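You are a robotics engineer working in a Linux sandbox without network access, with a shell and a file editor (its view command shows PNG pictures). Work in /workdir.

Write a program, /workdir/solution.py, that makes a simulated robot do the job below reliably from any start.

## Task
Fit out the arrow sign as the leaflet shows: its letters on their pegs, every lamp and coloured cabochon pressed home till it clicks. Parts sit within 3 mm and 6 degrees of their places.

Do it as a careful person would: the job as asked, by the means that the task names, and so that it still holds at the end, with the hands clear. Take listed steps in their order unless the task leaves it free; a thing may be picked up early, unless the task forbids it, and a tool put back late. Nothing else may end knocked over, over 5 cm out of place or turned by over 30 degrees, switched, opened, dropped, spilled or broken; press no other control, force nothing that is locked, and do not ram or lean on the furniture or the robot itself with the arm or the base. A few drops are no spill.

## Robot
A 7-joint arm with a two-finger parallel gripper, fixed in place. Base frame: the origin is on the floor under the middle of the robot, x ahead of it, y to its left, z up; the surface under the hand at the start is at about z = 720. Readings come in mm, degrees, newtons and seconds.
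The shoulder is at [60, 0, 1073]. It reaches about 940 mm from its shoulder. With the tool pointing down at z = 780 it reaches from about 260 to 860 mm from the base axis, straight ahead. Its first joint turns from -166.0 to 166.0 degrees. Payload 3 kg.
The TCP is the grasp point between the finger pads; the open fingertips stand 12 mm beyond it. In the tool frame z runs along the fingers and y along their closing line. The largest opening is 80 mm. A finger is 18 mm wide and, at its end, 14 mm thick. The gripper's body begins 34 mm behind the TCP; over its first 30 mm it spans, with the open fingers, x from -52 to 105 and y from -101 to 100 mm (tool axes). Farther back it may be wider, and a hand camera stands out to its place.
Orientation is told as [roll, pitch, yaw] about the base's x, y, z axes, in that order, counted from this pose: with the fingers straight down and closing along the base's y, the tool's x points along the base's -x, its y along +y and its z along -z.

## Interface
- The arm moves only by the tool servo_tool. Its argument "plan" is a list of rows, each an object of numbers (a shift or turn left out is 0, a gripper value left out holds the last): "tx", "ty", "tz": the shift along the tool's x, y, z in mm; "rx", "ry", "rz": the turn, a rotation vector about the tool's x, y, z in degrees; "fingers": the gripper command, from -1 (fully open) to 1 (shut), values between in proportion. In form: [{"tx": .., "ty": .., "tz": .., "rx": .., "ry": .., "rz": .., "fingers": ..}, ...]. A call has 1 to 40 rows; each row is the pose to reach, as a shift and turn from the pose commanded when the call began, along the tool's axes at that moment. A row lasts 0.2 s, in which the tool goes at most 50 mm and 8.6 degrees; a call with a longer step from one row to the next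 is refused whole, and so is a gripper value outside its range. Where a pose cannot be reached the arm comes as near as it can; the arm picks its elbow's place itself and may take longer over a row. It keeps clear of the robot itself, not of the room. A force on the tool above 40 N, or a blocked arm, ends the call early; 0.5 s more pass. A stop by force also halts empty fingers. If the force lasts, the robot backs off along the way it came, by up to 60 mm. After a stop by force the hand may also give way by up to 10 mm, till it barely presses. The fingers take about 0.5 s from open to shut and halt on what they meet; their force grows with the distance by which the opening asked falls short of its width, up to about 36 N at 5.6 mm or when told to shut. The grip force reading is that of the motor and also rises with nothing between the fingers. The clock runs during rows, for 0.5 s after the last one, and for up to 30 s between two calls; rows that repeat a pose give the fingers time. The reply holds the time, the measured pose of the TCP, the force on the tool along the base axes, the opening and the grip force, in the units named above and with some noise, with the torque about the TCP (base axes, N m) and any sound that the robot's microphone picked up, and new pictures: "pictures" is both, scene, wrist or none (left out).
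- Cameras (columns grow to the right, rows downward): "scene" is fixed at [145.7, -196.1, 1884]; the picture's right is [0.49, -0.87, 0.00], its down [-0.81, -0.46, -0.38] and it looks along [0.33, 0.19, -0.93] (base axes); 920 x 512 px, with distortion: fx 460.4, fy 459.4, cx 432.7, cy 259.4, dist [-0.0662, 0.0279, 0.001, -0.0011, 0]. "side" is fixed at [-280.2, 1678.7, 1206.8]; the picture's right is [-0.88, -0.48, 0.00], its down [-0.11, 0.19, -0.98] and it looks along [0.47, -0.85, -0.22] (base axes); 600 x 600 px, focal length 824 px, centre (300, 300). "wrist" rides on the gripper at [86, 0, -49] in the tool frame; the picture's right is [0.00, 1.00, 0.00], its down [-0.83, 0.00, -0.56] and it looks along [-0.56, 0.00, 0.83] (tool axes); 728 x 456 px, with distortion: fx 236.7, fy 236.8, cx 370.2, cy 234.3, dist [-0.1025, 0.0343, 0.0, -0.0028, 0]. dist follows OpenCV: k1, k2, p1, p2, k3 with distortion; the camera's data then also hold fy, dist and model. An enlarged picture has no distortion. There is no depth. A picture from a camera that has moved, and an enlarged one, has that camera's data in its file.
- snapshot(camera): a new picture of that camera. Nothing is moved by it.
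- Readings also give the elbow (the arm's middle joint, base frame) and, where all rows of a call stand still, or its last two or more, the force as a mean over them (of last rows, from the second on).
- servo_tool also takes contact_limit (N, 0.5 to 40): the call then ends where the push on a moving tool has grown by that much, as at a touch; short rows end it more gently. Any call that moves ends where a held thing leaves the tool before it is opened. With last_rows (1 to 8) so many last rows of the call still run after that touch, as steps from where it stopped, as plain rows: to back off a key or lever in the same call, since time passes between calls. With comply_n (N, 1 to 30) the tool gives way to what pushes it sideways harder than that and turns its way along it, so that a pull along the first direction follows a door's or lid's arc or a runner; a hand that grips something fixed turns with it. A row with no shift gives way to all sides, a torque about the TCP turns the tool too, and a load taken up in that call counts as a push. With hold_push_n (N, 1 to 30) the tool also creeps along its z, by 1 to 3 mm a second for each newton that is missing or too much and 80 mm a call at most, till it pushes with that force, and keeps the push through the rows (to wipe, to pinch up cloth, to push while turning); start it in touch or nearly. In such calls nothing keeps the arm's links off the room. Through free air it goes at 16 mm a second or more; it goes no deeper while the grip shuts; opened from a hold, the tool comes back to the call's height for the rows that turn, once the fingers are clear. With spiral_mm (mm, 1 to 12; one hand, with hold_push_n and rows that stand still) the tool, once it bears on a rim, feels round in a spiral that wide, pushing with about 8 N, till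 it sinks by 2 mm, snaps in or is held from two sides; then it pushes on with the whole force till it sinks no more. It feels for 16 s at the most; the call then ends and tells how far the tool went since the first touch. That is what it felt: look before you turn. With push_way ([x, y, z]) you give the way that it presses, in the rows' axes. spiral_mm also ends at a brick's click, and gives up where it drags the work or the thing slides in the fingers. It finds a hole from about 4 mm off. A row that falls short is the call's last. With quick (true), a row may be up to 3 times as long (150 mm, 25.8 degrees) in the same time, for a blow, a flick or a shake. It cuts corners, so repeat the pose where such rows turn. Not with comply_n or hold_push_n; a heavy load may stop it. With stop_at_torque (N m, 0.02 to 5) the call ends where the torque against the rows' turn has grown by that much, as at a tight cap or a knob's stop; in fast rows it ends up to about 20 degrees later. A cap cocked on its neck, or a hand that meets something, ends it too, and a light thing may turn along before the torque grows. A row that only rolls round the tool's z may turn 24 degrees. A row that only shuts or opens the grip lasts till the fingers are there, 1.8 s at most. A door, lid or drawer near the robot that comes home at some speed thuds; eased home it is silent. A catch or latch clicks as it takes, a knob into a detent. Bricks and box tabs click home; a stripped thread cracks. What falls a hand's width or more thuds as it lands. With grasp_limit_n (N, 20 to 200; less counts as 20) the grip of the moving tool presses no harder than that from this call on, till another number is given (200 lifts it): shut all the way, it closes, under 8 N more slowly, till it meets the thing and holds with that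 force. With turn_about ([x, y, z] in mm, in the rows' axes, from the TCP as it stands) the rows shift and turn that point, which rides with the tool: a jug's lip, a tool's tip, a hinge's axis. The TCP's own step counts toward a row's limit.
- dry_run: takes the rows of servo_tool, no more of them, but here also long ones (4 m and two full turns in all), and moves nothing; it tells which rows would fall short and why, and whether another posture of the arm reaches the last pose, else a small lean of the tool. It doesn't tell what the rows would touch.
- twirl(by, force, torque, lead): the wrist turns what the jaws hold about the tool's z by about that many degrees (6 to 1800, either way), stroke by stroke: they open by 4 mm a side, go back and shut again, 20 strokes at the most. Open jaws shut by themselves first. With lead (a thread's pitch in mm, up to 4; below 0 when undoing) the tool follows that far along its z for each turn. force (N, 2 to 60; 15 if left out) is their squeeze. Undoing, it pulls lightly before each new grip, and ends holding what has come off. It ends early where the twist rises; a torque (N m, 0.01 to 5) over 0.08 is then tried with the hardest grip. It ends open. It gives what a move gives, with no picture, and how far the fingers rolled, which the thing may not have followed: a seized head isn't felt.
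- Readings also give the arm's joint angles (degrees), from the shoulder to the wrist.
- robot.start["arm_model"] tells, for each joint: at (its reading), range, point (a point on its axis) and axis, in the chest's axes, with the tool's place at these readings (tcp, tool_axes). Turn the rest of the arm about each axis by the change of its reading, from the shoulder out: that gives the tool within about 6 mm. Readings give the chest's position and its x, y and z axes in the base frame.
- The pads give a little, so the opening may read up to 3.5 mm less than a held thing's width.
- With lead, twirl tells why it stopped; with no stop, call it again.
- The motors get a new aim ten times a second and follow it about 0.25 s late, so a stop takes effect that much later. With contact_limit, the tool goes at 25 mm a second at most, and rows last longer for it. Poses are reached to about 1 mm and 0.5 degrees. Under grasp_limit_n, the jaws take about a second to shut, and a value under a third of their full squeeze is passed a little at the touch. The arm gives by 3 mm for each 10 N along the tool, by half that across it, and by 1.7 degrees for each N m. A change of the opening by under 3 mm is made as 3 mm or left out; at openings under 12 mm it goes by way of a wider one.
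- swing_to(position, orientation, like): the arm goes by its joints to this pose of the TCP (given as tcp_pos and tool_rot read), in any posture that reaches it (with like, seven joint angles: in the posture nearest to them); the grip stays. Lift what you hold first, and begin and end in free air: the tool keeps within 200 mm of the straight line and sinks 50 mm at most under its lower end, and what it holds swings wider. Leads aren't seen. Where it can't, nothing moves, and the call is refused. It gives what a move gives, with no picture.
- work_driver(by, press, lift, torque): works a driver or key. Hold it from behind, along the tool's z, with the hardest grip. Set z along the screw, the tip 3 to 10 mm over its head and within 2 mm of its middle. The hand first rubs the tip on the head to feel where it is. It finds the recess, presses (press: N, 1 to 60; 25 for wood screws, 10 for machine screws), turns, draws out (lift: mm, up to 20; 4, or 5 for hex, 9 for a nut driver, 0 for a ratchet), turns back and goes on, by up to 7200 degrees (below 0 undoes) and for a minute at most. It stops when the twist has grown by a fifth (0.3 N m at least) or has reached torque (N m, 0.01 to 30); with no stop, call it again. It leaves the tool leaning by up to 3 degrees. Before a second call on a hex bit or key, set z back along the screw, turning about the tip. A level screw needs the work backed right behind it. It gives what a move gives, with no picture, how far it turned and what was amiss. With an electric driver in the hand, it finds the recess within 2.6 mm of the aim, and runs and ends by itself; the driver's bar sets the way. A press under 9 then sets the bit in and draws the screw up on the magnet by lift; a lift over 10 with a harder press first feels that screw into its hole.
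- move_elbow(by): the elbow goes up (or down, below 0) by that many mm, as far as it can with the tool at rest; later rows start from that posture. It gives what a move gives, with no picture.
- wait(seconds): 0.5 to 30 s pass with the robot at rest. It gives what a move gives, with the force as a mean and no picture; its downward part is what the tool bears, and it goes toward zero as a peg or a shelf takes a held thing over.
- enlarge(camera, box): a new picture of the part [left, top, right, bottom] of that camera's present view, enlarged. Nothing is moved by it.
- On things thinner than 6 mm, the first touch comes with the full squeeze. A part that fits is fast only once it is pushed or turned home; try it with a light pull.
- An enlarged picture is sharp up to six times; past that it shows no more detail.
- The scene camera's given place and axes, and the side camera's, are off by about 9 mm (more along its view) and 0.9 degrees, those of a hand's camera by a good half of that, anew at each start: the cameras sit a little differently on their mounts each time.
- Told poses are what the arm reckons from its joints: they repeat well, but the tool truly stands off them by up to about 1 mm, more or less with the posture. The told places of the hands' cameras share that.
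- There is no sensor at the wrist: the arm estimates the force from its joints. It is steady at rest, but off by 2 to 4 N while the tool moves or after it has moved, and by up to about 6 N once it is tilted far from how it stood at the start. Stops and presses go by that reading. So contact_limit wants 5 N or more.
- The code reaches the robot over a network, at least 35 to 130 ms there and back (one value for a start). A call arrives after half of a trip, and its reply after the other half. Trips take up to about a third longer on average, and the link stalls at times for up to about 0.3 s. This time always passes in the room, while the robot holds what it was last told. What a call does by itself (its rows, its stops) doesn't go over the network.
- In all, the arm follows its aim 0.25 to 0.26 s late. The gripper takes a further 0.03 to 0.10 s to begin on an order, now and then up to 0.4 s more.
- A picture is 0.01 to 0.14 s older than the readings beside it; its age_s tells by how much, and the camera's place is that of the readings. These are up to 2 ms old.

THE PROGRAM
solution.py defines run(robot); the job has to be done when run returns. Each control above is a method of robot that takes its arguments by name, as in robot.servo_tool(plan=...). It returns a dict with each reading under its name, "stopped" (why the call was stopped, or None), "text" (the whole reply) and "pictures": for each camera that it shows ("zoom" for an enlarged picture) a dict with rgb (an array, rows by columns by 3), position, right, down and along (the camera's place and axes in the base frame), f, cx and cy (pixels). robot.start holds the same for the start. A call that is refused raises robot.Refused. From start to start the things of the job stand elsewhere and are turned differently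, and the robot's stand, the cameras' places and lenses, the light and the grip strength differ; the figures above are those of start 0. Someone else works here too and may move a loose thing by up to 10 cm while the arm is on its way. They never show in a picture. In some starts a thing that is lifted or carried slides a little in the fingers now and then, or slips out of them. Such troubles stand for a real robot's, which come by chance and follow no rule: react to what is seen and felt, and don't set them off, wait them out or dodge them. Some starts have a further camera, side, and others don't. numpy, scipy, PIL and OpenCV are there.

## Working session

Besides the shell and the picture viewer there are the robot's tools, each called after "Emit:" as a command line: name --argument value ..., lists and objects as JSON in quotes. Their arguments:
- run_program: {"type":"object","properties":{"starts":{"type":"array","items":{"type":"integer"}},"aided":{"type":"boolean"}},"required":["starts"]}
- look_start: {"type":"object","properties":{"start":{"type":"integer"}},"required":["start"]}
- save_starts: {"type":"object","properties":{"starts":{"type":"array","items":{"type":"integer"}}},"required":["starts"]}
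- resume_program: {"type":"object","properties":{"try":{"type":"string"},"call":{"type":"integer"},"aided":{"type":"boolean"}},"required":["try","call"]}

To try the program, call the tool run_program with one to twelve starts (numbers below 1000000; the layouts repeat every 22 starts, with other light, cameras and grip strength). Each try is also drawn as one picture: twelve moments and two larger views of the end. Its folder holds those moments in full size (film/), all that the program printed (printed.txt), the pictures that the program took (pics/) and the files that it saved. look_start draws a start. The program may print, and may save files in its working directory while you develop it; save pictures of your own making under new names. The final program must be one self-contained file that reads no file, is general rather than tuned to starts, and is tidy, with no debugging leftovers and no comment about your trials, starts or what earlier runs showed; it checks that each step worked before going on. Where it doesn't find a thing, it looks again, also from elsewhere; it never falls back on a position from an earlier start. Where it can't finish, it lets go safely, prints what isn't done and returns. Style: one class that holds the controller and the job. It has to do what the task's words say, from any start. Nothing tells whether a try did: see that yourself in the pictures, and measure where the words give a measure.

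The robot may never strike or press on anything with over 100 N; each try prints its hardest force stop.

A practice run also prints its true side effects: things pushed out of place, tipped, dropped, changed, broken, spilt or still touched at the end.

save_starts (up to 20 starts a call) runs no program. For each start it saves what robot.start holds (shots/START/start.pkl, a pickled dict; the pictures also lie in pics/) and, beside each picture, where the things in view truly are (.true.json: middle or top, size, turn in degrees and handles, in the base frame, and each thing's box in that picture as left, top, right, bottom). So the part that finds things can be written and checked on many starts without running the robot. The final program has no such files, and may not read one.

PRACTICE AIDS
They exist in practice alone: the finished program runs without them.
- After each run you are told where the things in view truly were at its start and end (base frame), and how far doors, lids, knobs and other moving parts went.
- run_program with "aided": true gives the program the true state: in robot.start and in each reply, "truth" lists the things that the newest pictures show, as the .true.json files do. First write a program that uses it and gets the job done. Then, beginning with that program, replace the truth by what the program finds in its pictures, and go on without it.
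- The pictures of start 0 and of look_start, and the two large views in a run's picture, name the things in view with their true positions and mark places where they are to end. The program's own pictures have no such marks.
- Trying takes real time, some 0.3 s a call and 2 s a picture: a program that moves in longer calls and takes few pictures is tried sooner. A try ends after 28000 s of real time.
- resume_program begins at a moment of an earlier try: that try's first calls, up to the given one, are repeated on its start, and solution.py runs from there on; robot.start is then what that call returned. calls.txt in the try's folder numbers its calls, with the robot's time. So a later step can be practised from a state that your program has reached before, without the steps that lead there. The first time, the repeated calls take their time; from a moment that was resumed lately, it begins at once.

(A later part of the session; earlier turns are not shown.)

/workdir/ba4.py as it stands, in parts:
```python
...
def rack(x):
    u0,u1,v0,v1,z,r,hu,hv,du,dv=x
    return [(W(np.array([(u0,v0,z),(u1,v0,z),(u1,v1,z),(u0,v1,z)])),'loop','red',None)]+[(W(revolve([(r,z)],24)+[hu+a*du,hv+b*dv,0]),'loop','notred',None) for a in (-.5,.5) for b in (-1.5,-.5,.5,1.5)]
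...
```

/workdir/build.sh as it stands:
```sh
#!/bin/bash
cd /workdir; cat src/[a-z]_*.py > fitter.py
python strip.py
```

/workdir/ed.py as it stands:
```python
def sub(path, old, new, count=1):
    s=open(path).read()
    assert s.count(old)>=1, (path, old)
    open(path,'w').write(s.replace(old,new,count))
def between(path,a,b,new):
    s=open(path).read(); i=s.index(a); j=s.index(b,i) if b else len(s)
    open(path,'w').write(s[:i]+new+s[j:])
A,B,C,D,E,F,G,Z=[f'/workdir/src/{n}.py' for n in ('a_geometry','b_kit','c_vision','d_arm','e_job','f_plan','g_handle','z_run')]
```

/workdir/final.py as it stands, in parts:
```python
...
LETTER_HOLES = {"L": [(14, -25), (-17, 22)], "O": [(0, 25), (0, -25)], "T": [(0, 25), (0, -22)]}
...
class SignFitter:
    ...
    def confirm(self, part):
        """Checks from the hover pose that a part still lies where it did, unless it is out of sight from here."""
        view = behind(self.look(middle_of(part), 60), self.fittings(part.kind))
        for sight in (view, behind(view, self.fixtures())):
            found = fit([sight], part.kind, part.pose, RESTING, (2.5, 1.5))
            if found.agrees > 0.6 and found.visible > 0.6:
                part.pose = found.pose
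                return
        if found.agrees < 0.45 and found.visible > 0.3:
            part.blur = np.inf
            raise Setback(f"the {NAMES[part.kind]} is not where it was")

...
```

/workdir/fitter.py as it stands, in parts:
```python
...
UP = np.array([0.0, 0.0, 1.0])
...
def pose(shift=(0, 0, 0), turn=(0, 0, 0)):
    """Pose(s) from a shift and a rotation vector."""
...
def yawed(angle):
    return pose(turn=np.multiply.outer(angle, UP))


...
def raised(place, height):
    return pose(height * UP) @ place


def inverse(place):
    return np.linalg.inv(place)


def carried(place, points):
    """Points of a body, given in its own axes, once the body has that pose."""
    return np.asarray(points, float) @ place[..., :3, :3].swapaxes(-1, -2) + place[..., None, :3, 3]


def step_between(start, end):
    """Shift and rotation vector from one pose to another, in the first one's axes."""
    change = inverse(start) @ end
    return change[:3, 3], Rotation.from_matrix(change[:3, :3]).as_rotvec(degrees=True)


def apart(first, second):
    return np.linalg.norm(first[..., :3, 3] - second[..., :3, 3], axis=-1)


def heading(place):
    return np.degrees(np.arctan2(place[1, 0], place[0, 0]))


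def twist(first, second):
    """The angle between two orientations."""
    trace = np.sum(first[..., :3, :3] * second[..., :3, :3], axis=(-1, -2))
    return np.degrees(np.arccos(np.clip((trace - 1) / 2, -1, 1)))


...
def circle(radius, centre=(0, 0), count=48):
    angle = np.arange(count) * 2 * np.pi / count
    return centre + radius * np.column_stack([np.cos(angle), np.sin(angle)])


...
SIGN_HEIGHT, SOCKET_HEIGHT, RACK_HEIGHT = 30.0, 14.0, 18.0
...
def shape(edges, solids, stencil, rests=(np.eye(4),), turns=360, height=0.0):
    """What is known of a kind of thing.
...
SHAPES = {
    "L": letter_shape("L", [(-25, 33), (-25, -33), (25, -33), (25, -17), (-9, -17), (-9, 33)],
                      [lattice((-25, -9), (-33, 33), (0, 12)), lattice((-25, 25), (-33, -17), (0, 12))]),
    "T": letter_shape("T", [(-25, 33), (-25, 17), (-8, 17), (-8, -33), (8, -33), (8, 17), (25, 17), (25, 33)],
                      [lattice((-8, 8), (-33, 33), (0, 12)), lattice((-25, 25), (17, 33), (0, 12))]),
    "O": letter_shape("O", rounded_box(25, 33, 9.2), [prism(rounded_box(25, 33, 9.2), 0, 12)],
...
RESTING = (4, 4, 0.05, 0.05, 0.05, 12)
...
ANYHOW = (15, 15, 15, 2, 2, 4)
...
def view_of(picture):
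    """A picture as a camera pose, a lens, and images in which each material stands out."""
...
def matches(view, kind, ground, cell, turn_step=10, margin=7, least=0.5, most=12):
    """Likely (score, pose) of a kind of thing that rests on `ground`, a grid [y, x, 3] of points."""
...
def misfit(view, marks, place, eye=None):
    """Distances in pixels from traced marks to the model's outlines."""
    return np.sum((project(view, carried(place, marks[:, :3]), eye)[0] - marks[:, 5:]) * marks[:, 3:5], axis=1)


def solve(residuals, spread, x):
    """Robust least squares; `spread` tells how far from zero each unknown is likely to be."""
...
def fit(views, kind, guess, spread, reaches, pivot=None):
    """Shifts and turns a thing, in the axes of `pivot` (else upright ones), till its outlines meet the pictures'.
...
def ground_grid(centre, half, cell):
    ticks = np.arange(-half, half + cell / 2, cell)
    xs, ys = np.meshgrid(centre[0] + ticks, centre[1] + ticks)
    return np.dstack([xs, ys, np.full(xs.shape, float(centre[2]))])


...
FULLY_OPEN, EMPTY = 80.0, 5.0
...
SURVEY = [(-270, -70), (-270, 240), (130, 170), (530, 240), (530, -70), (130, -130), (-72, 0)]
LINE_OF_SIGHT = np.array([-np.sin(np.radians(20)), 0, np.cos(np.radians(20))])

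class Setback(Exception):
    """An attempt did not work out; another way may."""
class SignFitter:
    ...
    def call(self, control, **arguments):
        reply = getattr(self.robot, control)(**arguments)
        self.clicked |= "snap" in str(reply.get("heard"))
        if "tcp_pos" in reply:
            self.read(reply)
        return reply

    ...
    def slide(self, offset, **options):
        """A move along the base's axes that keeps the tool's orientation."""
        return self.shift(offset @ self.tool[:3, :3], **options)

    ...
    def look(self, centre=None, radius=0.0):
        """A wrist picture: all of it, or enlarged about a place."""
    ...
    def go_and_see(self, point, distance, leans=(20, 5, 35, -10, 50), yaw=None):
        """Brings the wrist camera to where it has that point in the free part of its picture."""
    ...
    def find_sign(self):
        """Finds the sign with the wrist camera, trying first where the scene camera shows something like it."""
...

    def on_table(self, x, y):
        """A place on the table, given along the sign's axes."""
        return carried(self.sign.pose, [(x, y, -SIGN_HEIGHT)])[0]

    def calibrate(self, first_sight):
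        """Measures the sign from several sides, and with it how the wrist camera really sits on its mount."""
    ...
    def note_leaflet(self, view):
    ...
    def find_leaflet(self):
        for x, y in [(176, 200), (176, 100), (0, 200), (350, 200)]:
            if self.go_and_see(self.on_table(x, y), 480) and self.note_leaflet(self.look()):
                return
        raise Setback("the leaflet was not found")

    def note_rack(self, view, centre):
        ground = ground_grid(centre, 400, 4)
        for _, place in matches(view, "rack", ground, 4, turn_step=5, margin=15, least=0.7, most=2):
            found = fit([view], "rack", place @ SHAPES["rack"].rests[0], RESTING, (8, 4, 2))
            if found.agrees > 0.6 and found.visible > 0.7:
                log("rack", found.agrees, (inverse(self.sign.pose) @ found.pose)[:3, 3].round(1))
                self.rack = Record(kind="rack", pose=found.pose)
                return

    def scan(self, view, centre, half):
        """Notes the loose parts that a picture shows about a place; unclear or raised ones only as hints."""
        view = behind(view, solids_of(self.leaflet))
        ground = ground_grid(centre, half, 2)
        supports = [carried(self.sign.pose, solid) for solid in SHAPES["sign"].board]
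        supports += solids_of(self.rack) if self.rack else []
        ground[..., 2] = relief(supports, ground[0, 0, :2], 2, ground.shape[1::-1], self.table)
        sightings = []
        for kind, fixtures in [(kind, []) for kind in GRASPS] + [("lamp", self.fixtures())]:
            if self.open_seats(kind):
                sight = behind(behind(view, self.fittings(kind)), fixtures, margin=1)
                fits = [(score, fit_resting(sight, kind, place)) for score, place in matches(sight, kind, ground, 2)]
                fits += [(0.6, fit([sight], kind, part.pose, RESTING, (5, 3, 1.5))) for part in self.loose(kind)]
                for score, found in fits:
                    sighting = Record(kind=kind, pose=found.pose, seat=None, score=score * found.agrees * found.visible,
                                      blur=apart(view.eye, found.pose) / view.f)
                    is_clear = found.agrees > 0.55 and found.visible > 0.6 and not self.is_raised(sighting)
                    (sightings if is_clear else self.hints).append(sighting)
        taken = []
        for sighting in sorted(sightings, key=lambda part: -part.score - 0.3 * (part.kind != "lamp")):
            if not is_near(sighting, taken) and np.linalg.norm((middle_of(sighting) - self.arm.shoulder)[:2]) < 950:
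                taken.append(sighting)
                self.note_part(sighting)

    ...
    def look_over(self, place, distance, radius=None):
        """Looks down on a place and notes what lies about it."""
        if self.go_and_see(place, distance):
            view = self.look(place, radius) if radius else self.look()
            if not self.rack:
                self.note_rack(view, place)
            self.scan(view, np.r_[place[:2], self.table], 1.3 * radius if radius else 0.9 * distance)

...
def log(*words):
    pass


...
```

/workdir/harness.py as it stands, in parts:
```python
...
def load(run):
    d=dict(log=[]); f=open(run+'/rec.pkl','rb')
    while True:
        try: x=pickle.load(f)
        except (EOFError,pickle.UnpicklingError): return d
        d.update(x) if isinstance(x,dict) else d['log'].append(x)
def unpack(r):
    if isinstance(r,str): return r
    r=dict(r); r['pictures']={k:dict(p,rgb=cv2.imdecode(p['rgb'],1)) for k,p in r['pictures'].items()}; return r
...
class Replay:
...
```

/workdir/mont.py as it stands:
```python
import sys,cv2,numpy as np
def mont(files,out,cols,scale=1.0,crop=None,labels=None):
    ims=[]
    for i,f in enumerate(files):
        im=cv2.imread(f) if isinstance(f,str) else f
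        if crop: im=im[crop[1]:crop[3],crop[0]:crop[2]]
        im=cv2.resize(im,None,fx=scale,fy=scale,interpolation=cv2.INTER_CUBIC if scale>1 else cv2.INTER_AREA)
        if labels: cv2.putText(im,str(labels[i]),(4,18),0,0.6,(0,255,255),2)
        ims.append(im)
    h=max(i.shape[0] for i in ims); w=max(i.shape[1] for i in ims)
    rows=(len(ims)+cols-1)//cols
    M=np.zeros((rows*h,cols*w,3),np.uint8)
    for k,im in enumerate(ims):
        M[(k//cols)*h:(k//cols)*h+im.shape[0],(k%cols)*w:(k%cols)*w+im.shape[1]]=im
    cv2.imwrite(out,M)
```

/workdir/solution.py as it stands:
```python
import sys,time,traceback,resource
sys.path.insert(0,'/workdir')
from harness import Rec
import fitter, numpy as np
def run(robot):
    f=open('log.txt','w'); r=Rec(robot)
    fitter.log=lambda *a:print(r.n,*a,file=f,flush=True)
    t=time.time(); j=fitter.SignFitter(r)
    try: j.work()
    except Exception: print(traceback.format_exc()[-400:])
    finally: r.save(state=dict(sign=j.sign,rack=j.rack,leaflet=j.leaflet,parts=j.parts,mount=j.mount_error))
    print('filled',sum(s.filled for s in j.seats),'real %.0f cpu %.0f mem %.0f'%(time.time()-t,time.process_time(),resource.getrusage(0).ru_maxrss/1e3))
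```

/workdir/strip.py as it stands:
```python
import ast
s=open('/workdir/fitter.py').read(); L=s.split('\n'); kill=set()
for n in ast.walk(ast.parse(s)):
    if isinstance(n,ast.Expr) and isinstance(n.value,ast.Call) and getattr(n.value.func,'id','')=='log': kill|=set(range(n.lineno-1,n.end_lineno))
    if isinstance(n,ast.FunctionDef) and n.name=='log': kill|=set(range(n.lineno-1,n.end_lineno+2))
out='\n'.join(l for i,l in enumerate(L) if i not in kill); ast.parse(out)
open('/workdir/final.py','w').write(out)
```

View /workdir/v/a.png

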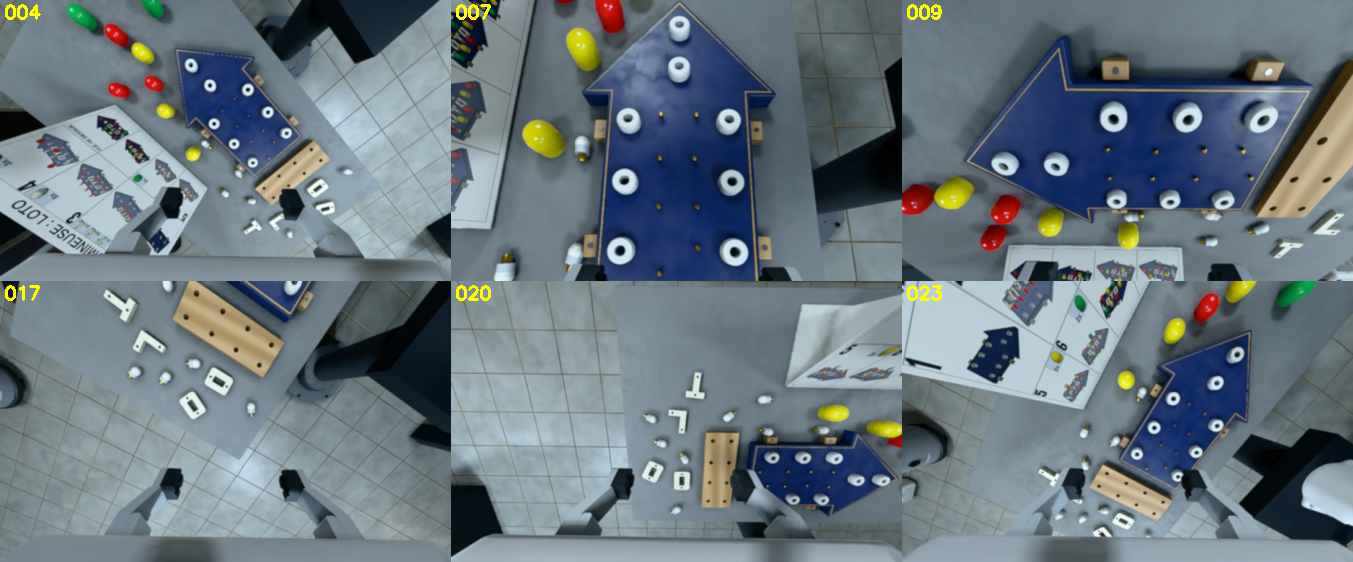

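```bash
cd /workdir && cat > t_bloom.py <<'E'
import sys,glob,numpy as np,fitter as F
from fitter import *
from harness import Replay,End
F.log=lambda *a:None
def one(run):
    j=SignFitter(Replay(run)); keep=[]
    orig=j.sign_in
    def sign_in(view,c,h):
        r=orig(view,c,h)
        if r: keep.append((view,r.marks[0],r.agrees))
        return r
    j.sign_in=sign_in
    j.slide(max(0, j.table + 340 - j.tool[2, 3]) * UP, opening=FULLY_OPEN)
    view,marks=j.find_sign()
    if not j.note_leaflet(view): j.find_leaflet()
    j.calibrate((view,marks))
    S=j.sign.pose; M=j.mount_error
    out=[]
    for v,m,a in keep:
        r=misfit(v,m,S,v.told_eye@M); out.append(f'z{v.f/j.lens["f"]:.1f} a{a:.2f} {np.median(r):+.2f}/{np.median(abs(r)):.2f}')
    def res(x): return np.concatenate([misfit(v,m,S@pose(x[6:9],x[9:12]),v.told_eye@M@pose(x[:3],x[3:6]))+x[12]*v.f/j.lens['f'] for v,m,a in keep])
    x=np.zeros(13)
    for _ in range(4): x=solve(res,np.array([10,10,10,1,1,1,30,30,30,.01,.01,2,1]),x)
    print(run[-3:],' | '.join(out),'bloom %.2f res %.2f'%(x[12],np.median(abs(res(x)))),x[:3].round(1),x[6:9].round(1),round(x[11],2),flush=True)
for run in sys.argv[1:]: one(run)
E
python t_bloom.py runs/029_start12[2-8]
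```

```text
122 z0.9 a0.93 -0.12/0.41 | z1.5 a0.95 -0.22/0.26 | z1.4 a0.93 -0.20/0.30 | z1.3 a0.61 +4.43/73.91 | z1.1 a0.96 -0.17/0.26 bloom 0.21 res 0.23 [-0.2 -0.3  0. ] [ 0.1 -0.2 -0.2] 0.13
123 z0.9 a0.98 +0.08/0.17 | z1.5 a1.00 -0.07/0.14 | z1.4 a0.99 -0.03/0.12 | z1.6 a1.00 +0.01/0.13 bloom 0.01 res 0.14 [ 0.1 -0.1 -0.1] [0.  0.1 0. ] -0.05
124 z0.9 a0.90 +0.12/0.14 | z1.5 a0.99 -0.01/0.11 | z1.4 a0.98 +0.03/0.22 | z1.3 a0.96 +0.11/0.18 | z1.1 a1.00 +0.00/0.16 bloom -0.01 res 0.16 [ 0. -0. -0.] [ 0.   0.3 -0. ] -0.11
125 z0.9 a0.93 +0.09/0.20 | z1.5 a0.99 -0.02/0.14 | z1.4 a0.99 -0.06/0.18 | z1.3 a0.96 +0.10/0.21 | z1.1 a0.98 -0.05/0.12 bloom 0.01 res 0.16 [ 0. -0. -0.] [ 0.   0.1 -0. ] -0.05
126 z0.9 a0.94 +0.11/0.14 | z1.5 a1.00 -0.04/0.16 | z1.4 a0.98 +0.00/0.16 | z1.3 a0.97 +0.11/0.21 | z1.1 a0.99 -0.02/0.12 bloom 0.00 res 0.15 [ 0.1  0.  -0. ] [-0.   0.3  0. ] -0.09
127 z0.9 a0.96 +0.07/0.12 | z1.5 a0.99 -0.08/0.12 | z1.4 a0.94 -0.05/0.14 | z1.3 a0.97 +0.02/0.17 | z1.1 a0.96 -0.07/0.14 bloom 0.04 res 0.13 [ 0.  0. -0.] [0.  0.1 0. ] -0.03
128 z0.9 a0.97 +0.13/0.17 | z1.5 a1.00 +0.08/0.33 | z1.4 a0.99 +0.02/0.13 | z1.3 a0.98 +0.04/0.13 | z1.1 a0.99 -0.01/0.12 bloom -0.03 res 0.16 [0.1 0.  0. ] [-0.   0.3  0. ] -0.12
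```

```bash
cd /workdir && cat > t_x.py <<'E'
import sys,numpy as np,cv2,fitter as F
from fitter import *
from harness import load,unpack
from mont import mont
d=load('runs/029_start122'); st=d['state']; S=st['sign'].pose
def view(n):
    k,kw,r=d['log'][n-1]; assert k=='enlarge',(n,k); p=unpack(r)['pictures']['zoom']; v=view_of(p); v.eye=v.told_eye@st['mount']; v.rgb=p['rgb']; return v
ims=[]
def draw(v,f,scale=1):
    im=np.ascontiguousarray(v.rgb[...,::-1]).copy(); m=f.marks[0]; r=misfit(v,m,f.pose)
    for row,e in zip(m,r): cv2.circle(im,tuple(np.round(row[5:]).astype(int)),1,(0,255,0) if abs(e)<max(.8,.45*v.f/apart(v.eye,f.pose)) else (0,0,255),-1)
    print('  zoom %.1f dist %.0f tol %.1f agrees %.2f vis %.2f'%(v.f/236,apart(v.eye,f.pose),.45*v.f/apart(v.eye,f.pose),f.agrees,f.visible),np.percentile(r,[10,25,50,75,90]).round(2),len(m))
    ims.append(im)
v=view(203); g=pose((720,478,S[2,3]-30))@yawed(86)
for spread in (RESTING,(4,4,3,.05,.05,12)):
    f=max((fit([v],'L',g@pose((x,y,0)),spread,(8,4,2.5,1.5)) for x in (-4,0,4) for y in (-4,0,4)),key=lambda f:f.agrees); print(f.pose[:3,3].round(1)); draw(v,f)
for n in (14,16):
    v=view(n)
    f=fit([v],'rack',S@pose((-140,5,-12)),RESTING,(8,4,2)); print(n,(inverse(S)@f.pose)[:3,3].round(1)); draw(v,f)
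    print([(round(s,2),(inverse(S)@p)[:2,3].round()) for s,p in matches(v,'rack',ground_grid(carried(S,[(0,0,-30)])[0],400,4),4,turn_step=5,margin=15,least=0.5,most=2)])
v=view(10); f=fit([v],'sign',S,ANYHOW,(12,8,4,2)); draw(v,f)
print([(round(s,2),(inverse(S)@p)[:2,3].round(),round(heading(inverse(S)@p))) for s,p in matches(v,'sign',ground_grid(carried(S,[(176,0,-30)])[0],300,5),5,turn_step=4,margin=25,most=3)])
v.eye=v.told_eye
for s,p in matches(v,'sign',ground_grid((*carried(S,[(176,0,-30)])[0][:2],720),300,5),5,turn_step=4,margin=25,most=3):
    f=fit([v],'sign',p@SHAPES['sign'].rests[0],ANYHOW,(12,8,4,2)); print(round(s,2),*np.round(step_between(S,p)),'->',*np.round(step_between(S,f.pose))); draw(v,f)
mont(ims[:6],'v/a.png',3,0.62)
E
python t_x.py
```

```text
[719.3 479.2 721.8]
  zoom 2.7 dist 183 tol 1.5 agrees 1.00 vis 1.00 [-0.24 -0.17 -0.03  0.14  0.37] 187
[719.4 479.2 721.7]
  zoom 2.7 dist 183 tol 1.5 agrees 1.00 vis 1.00 [-0.28 -0.19 -0.05  0.1   0.36] 187
14 [-138.2    2.3  -12. ]
  zoom 0.9 dist 403 tol 0.2 agrees 0.56 vis 1.00 [0.21 0.37 0.72 0.96 1.11] 64
[(np.float32(0.94), array([-140.,    3.]))]
16 [-139.2    4.   -12. ]
  zoom 0.9 dist 466 tol 0.2 agrees 0.59 vis 1.00 [0.22 0.37 0.71 0.97 1.23] 64
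[(np.float32(0.92), array([-140.,    3.])), (np.float32(0.51), array([355., 115.]))]
  zoom 1.3 dist 339 tol 0.4 agrees 0.92 vis 0.98 [-0.47 -0.25 -0.08  0.1   0.34] 256
[(np.float32(0.67), array([-0.,  5.]), -2), (np.float32(0.56), array([272.,   7.]), -178), (np.float32(0.56), array([85.,  5.]), -2)]
0.62 [  5.  -3. -32.] [0. 0. 2.] -> [ 3.  7. -2.] [0. 2. 0.]
  zoom 1.3 dist 328 tol 0.4 agrees 0.45 vis 0.88 [-0.21  0.08  0.36  1.4   2.18] 184
0.54 [295.   7. -32.] [  -0.    0. -170.] -> [295.   4.   0.] [  -1.   -1. -169.]
  zoom 1.3 dist 267 tol 0.5 agrees 0.07 vis 0.84 [-1.48 -0.83 -0.02  0.84  2.19] 37
0.53 [ 95.  11. -32.] [ 0.  0. -2.] -> [ 94.   7. -15.] [ 0. -1.  0.]
  zoom 1.3 dist 293 tol 0.5 agrees 0.62 vis 0.81 [-0.55 -0.3  -0.12  0.05  0.2 ] 135
```

View /workdir/v/a.png

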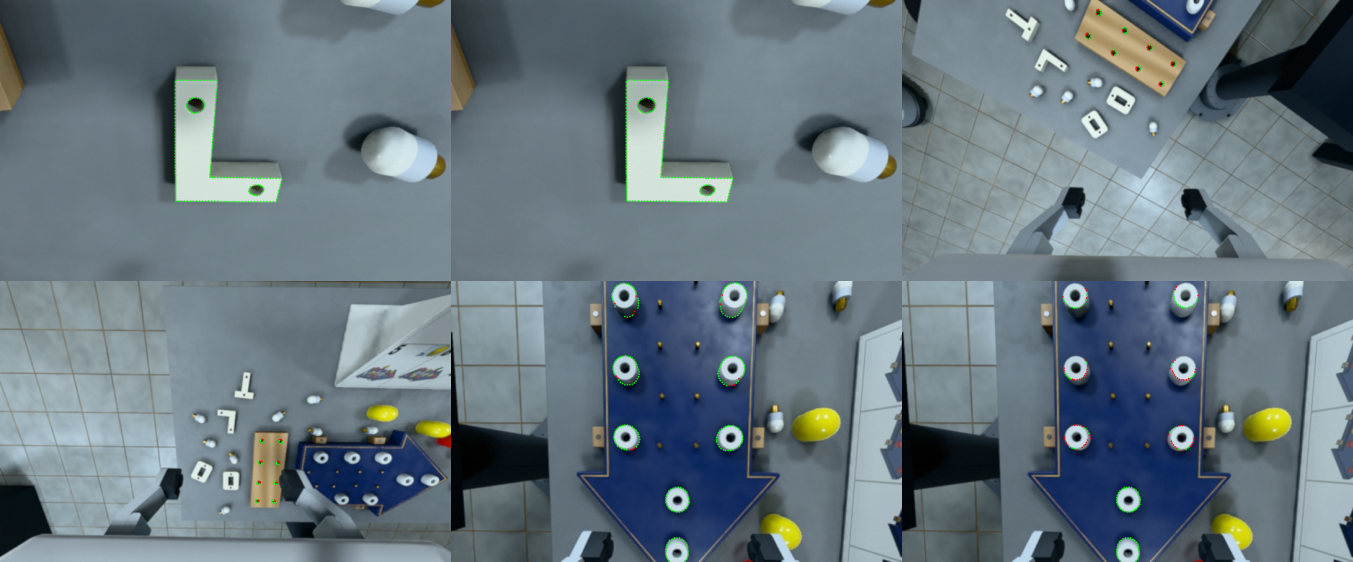

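```bash
cd /workdir && cat > t_x.py <<'E'
import sys,glob,numpy as np,fitter as F
from fitter import *
from harness import load,unpack
from multiprocessing import Pool
def one(run):
    d=load(run); st=d.get('state')
    if not st or st['sign'] is None: return ''
    S=st['sign'].pose; out=[]; racks=[]
    es=[(i,r) for i,(k,kw,r) in enumerate(d['log'][:40]) if k=='enlarge' and kw['camera']=='wrist']
    for n,(i,r) in enumerate(es[:8]):
        v=view_of(unpack(r)['pictures']['zoom'])
        if n<5:
            c=carried(S,[(176,0,-30)])[0]
            ms=matches(v,'sign',ground_grid((*c[:2],720),300,5),5,turn_step=4,margin=25,most=3)
            res=[]
            for heights,reaches in (((0,),(12,8,4,2)),((0,-12,12),(12,8,6,4,3,2))):
                fs=[fit([v],'sign',raised(p,h)@SHAPES['sign'].rests[0],ANYHOW,reaches) for _,p in ms for h in heights]
                good=[f.agrees for f in fs if apart(f.pose,S)<40 and twist(f.pose,S)<10]; bad=[f.agrees for f in fs if not(apart(f.pose,S)<40 and twist(f.pose,S)<10) and f.visible>.55]
                res.append((max(good,default=0),max(bad,default=0)))
            out.append(res)
        v.eye=v.told_eye@st['mount']
        for s,p in matches(v,'rack',ground_grid(carried(S,[(0,0,-30)])[0],500,4),4,turn_step=5,margin=15,least=0.6,most=2):
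            f=fit([v],'rack',p@SHAPES['rack'].rests[0],RESTING,(8,4,2))
            racks.append((s,f.agrees,f.visible,np.linalg.norm((inverse(S)@f.pose)[:2,3]-(-140,5))))
    return run,np.array(out),np.array(racks)
if __name__=='__main__':
    runs=sorted(r for b in ('020','022','023','025','027','029') for r in glob.glob(f'runs/{b}_*') if glob.glob(r+'/rec.pkl'))
    import pickle
    with Pool(4) as p: R=[r for r in p.map(one,runs) if r]
    pickle.dump(R,open('x.pkl','wb'))
    A=np.vstack([r[1][:4] for r in R]); print(len(R),A.shape)
    for k in (0,1): print('good lowest',np.sort(A[:,k,0])[:12].round(2),'bad highest',np.sort(A[:,k,1])[-8:].round(2))
    K=np.vstack([r[2] for r in R if len(r[2])]); K=K[K[:,2]>.7]
    t=K[K[:,3]<6]; b=K[K[:,3]>=6]
    print('true',len(t),'score',np.percentile(t[:,0],[0,5,25,50]).round(2),'agrees',np.percentile(t[:,1],[0,5,25,50]).round(2))
    print('false',len(b)); print(b[np.argsort(-b[:,0])][:10].round(2)); print(b[np.argsort(-b[:,1])][:5].round(2))
E
nproc; time python t_x.py
```

```text
2
58 (232, 2, 2)
good lowest [0.45 0.49 0.86 0.9  0.91 0.92 0.92 0.92 0.93 0.93 0.93 0.93] bad highest [1. 1. 1. 1. 1. 1. 1. 1.]
good lowest [0.86 0.91 0.91 0.93 0.93 0.93 0.93 0.93 0.93 0.93 0.94 0.94] bad highest [1. 1. 1. 1. 1. 1. 1. 1.]
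true 183 score [0.65 0.69 0.84 0.89] agrees [0.2  0.42 0.7  0.91]
false 119
[[ 0.9   1.    1.    6.5 ]
 [ 0.84  0.17  1.    9.3 ]
 [ 0.84  0.29  0.97  6.84]
 [ 0.84  0.24  0.98  7.08]
 [ 0.81  0.32  0.88  6.9 ]
 [ 0.79  0.2   1.    8.66]
 [ 0.79  0.27  1.   13.63]
 [ 0.79  0.27  1.    7.3 ]
 [ 0.79  0.25  1.   10.82]
 [ 0.79  0.18  0.87  7.55]]
[[ 0.9   1.    1.    6.5 ]
 [ 0.6   0.58  1.   68.72]
 [ 0.81  0.32  0.88  6.9 ]
 [ 0.75  0.3   0.88  6.05]
 [ 0.61  0.3   0.78 41.1 ]]
real	1m58.616s
user	3m43.467s
sys	0m5.572s
```

```bash
cd /workdir && python - <<'E'
import pickle,numpy as np
R=pickle.load(open('x.pkl','rb'))
import collections
c=collections.Counter()
for run,o,k in R:
    for n,row in enumerate(o[:4]):
        if row[1,1]>.68: c[n]+=1
print(c)
print([(r[0][-3:],n,row[1].round(2).tolist()) for r in R for n,row in enumerate(r[1][:4]) if row[1,1]>.68][:12])
E
grep -n "def sign_in" -A8 src/e_job.py; sed -n '/def calibrate/,/def note_leaflet/p' src/e_job.py
```

```text
Counter({1: 31, 2: 6})
[('t44', 1, [0.95, 0.97]), ('t45', 2, [0.96, 0.96]), ('t46', 1, [0.99, 1.0]), ('t47', 1, [0.99, 1.0]), ('t51', 2, [1.0, 1.0]), ('t54', 1, [0.98, 1.0]), ('t55', 1, [1.0, 1.0]), ('t56', 2, [0.98, 1.0]), ('t58', 1, [0.99, 1.0]), ('t60', 1, [1.0, 1.0]), ('t62', 1, [1.0, 1.0]), ('t64', 1, [1.0, 1.0])]
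185:    def sign_in(self, view, centre, half):
186-        """The fit of the sign in a picture, if it shows there."""
187-        ground = ground_grid((*centre[:2], self.table), half, 5)
188-        fits = [fit([view], "sign", place @ SHAPES["sign"].rests[0], ANYHOW, (12, 8, 4, 2))
189-                for _, place in matches(view, "sign", ground, 5, turn_step=4, margin=25, most=3)]
190-        best = max(fits, key=lambda result: result.agrees * result.visible, default=None)
191-        return best if best and best.agrees > 0.6 and best.visible > 0.55 else None
192-
193-    def find_sign(self):
    def calibrate(self, first_sight):
        """Measures the sign from several sides, and with it how the wrist camera really sits on its mount."""
        sights, middle = [first_sight], self.on_table(168, 0)
        facing = np.degrees(np.arctan2(*(self.on_table(176, 0) - self.arm.shoulder)[1::-1]))
        for distance, lean, yaw in [(340, 45, 80), (330, -10, 0), (300, 30, -90), (260, 0, 60), (380, 20, -40)]:
            if len(sights) < 5 and self.go_and_see(middle, distance, (lean, lean + 12, lean - 12), facing + yaw):
                view = self.look(middle, 200)
                found = self.sign_in(view, self.on_table(176, 0), 300)
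                sights += [(view, found.marks[0])] if found else []
        if len(sights) < 4:
            raise Setback("the sign was not seen from enough sides")

        def unknowns(x):
            return pose(x[:3], x[3:6]), self.sign.pose @ pose(x[6:9], x[9:])

        def residuals(x):
            mount_error, sign = unknowns(x)
            return np.concatenate([misfit(view, marks, sign, view.told_eye @ mount_error) for view, marks in sights])

        self.sign.pose = pose(self.sign.pose[:3, 3]) @ yawed(heading(self.sign.pose))
        x = np.zeros(12)
        for _ in range(4):
            x = solve(residuals, np.array([10, 10, 10, 1, 1, 1, 30, 30, 30, 0.01, 0.01, 2]), x)
        log("residual", np.median(np.abs(residuals(x))).round(2))
        if np.median(np.abs(residuals(x))) > 2:
            raise Setback("the views of the sign do not agree")
        self.mount_error, self.sign.pose = unknowns(x)
        self.table = self.sign.pose[2, 3] - SIGN_HEIGHT
        log("calibrated", x[:6].round(1), self.sign.pose[:3, 3].round(1), round(heading(self.sign.pose), 1), len(sights))

    def note_leaflet(self, view):
```

```bash
cd /workdir && python - <<'E'
from ed import *
between(E,'    def sign_in(self, view, centre, half):','    def on_table','''    def sign_in(self, view, centre, half):
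        """The fit of the sign in a picture, if it shows there; once it is known, only near where it was seen."""
        ground = ground_grid((*centre[:2], self.table), half, 5)
        guesses = [place @ SHAPES["sign"].rests[0]
                   for _, place in matches(view, "sign", ground, 5, turn_step=4, margin=25, most=3)]
        if self.sign:
            known = self.sign.pose
            guesses = [known] + [guess for guess in guesses if apart(guess, known) < 45 and twist(guess, known) < 12]
        fits = [fit([view], "sign", raised(guess, height), ANYHOW, (12, 8, 6, 4, 3, 2))
                for guess in guesses for height in (0, -12, 12)]
        best = max(fits, key=lambda result: result.agrees * result.visible, default=None)
        return best if best and best.agrees > 0.72 and best.visible > 0.55 else None

    def find_sign(self):
        """Gets the whole sign into a wrist picture, trying first where the scene camera shows something like it."""
        rows, columns = self.robot.start["pictures"]["scene"]["rgb"].shape[:2]
        scene = view_of(self.call("enlarge", camera="scene", box=[0, 0, columns, rows])["pictures"]["zoom"])
        likely = matches(scene, "sign", ground_grid((300, 0, self.table), 900, 5), 5, turn_step=5, margin=25, most=1)
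        places = [carried(place, [(176, 0, 0)])[0] for _, place in likely]
        places += [carried(yawed(angle), [(520, 0, self.table)])[0] for angle in (0, 45, -45, 90, -90)]
        for place in places:
            for yaw in (None, 0, 120, 240):
                view = self.look() if self.go_and_see(place, 450, yaw=yaw) else None
                found = view and self.sign_in(view, place, 500)
                if not found:
                    break
                log("sign", found.agrees, found.visible)
                if found.visible > 0.8:
                    self.sign = Record(kind="sign", pose=found.pose)
                    return view, found.marks[0]
                place = carried(found.pose, [(130, 0, -SIGN_HEIGHT)])[0]
        raise Setback("the sign was not found")

''')
sub(E,'''        for distance, lean, yaw in [(340, 45, 80), (330, -10, 0), (300, 30, -90), (260, 0, 60), (380, 20, -40)]:
''','''        for distance, lean, yaw in STANDPOINTS:
''')
sub(E,'''LINE_OF_SIGHT =''','''# Distance, lean and turn of the hand for the views from which the sign is measured.
STANDPOINTS = [(340, 45, 80), (330, -10, 0), (300, 30, -90), (260, 0, 60), (380, 20, -40), (320, 10, 30), (360, 35, 0)]
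LINE_OF_SIGHT =''')
between(E,'    def note_rack(self, view, centre):','    def scan(','''    def note_rack(self, view, centre):
        """Notes where the rack stands, till it has been seen well."""
        if self.rack and self.rack.score > 0.7:
            return
        ground = ground_grid(centre, 400, 4)
        for score, place in matches(view, "rack", ground, 4, turn_step=5, margin=15, least=0.7, most=2):
            found = fit([view], "rack", place @ SHAPES["rack"].rests[0], RESTING, (8, 4, 2))
            if found.visible > 0.7 and score * found.agrees > (self.rack.score if self.rack else 0.2):
                self.rack = Record(kind="rack", pose=found.pose, score=score * found.agrees)
                log("rack", round(self.rack.score, 2), (inverse(self.sign.pose) @ found.pose)[:3, 3].round(1))

''')
sub(E,'''            if not self.rack:
                self.note_rack(view, place)
''','''            self.note_rack(view, place)
''')
E
./build.sh; awk 'length>120{print FILENAME": "FNR": "$0}' final.py
cat > t_x.py <<'E'
import sys,glob,numpy as np,fitter as F,pickle
from fitter import *
from harness import Replay,End,unpack
from multiprocessing import Pool
def one(run):
    R=Replay(run); st=R.d.get('state')
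    if not st or st['sign'] is None: return
    F.log=lambda *a:None
    j=SignFitter(R); S=st['sign'].pose; out=[]
    es=[r for k,kw,r in R.d['log'][:60] if k=='enlarge' and kw['camera']=='wrist']
    c=carried(S,[(176,0,-30)])[0]; racks=[]
    for n,r in enumerate(es[:4]):
        v=view_of(unpack(r)['pictures']['zoom'])
        f=j.sign_in(v,c,300 if n else 500)
        out.append((f.agrees,f.visible,apart(f.pose,S),twist(f.pose,S)) if f else (0,0,0,0))
        if n==0 and f: j.sign=Record(kind='sign',pose=f.pose)
    j.sign=st['sign']; j.table=S[2,3]-30
    for r in [es[0]]+es[5:12]:
        v=view_of(unpack(r)['pictures']['zoom']); v.eye=v.told_eye@st['mount']; j.note_rack(v,j.on_table(-70,0))
        racks.append((j.rack.score,np.linalg.norm((inverse(S)@j.rack.pose)[:2,3]-(-140,5))) if j.rack else (0,99))
    return run,np.array(out),np.array(racks)
if __name__=='__main__':
    runs=sorted(r for b in ('020','022','023','025','027','029') for r in glob.glob(f'runs/{b}_*') if glob.glob(r+'/rec.pkl'))
    with Pool(2) as p: R=[r for r in p.map(one,runs) if r]
    A=np.array([r[1] for r in R]); K=np.array([r[2] for r in R])
    print('min agrees',A[:,:,0].min(0).round(2),'min visible',A[:,:,1].min(0).round(2),'first visible',np.sort(A[:,0,1])[:8].round(2),'max apart',A[:,:,2].max(0).round(),A[:,:,3].max(0).round(1))
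    print('rack: lowest final scores',np.sort(K[:,-1,0])[:6].round(2),'largest final errors',np.sort(K[:,-1,1])[-6:].round(1),'largest early errors',np.sort(K[:,:,1][K[:,:,1]<99])[-5:].round(1))
E
time python t_x.py
```

```text
min agrees [0.91 0.86 0.93 0.93] min visible [1.   0.9  0.94 0.87] first visible [1. 1. 1. 1. 1. 1. 1. 1.] max apart [18. 14. 16. 18.] [1.4 1.5 1.5 1.6]
rack: lowest final scores [0.53 0.53 0.57 0.58 0.61 0.61] largest final errors [2.5 2.7 2.9 3.9 4.4 5.2] largest early errors [5.2 5.2 5.2 5.2 5.8]
real	1m4.720s
user	1m51.051s
sys	0m3.003s
```

```bash
cd /workdir && python - <<'E'
import glob,collections
rows=[]
for f in sorted(glob.glob('runs/02[0-9]_*/log.txt')):
    L=[l.split() for l in open(f)]; kind=None
    for i,w in enumerate(L):
        if len(w)>3 and 'from' in w and 'cost' in w: kind=w[1]
        if w[1:3]==['not','seen']:
            nxt=' '.join(' '.join(x[1:]) for x in L[i+1:i+4] if x[1] in('SETBACK','gripped'))
            rows.append((kind,float(w[3]),float(w[4]),'WHERE' if 'where' in nxt else 'FAIL' if 'SETBACK' in nxt else 'ok',f[5:17]))
for grp in ('LTO','lamp','redyellowgreen'):
    print(grp,[(r[1],r[2],r[3]) for r in sorted(rows,key=lambda r:r[1]) if r[0] in grp and not(r[3]=='WHERE' and r[1]<.3)])
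E
```

```text
LTO [(0.39, 1.0, 'WHERE'), (0.4, 1.0, 'WHERE'), (0.44, 1.0, 'WHERE'), (0.45, 1.0, 'WHERE'), (0.51, 1.0, 'FAIL'), (0.51, 1.0, 'FAIL'), (0.51, 1.0, 'FAIL')]
lamp [(0.53, 1.0, 'ok'), (0.58, 1.0, 'ok'), (0.73, 0.59, 'ok'), (0.83, 0.45, 'ok'), (0.88, 0.49, 'ok'), (0.91, 0.48, 'ok')]
redyellowgreen [(0.38, 1.0, 'WHERE'), (0.44, 1.0, 'WHERE'), (0.51, 1.0, 'ok'), (0.55, 1.0, 'ok'), (0.55, 1.0, 'ok'), (0.55, 1.0, 'ok'), (0.56, 1.0, 'ok'), (0.56, 1.0, 'ok'), (0.57, 1.0, 'ok'), (0.57, 1.0, 'ok'), (0.57, 1.0, 'ok'), (0.59, 1.0, 'ok'), (0.59, 1.0, 'ok')]
```

```bash
cd /workdir && python - <<'E'
from ed import *
sub(G,'''        if found.agrees < 0.45 and found.visible > 0.3:
''','''        if found.agrees < (0.6 if part.kind in LETTER_HOLES else 0.45) and found.visible > 0.3:
''')
E
./build.sh; cp final.py solution.py; md5sum solution.py; cp -r src src_v4
```

```text
51b4c04f6e828c8a273bf721fb2819a7  solution.py
```

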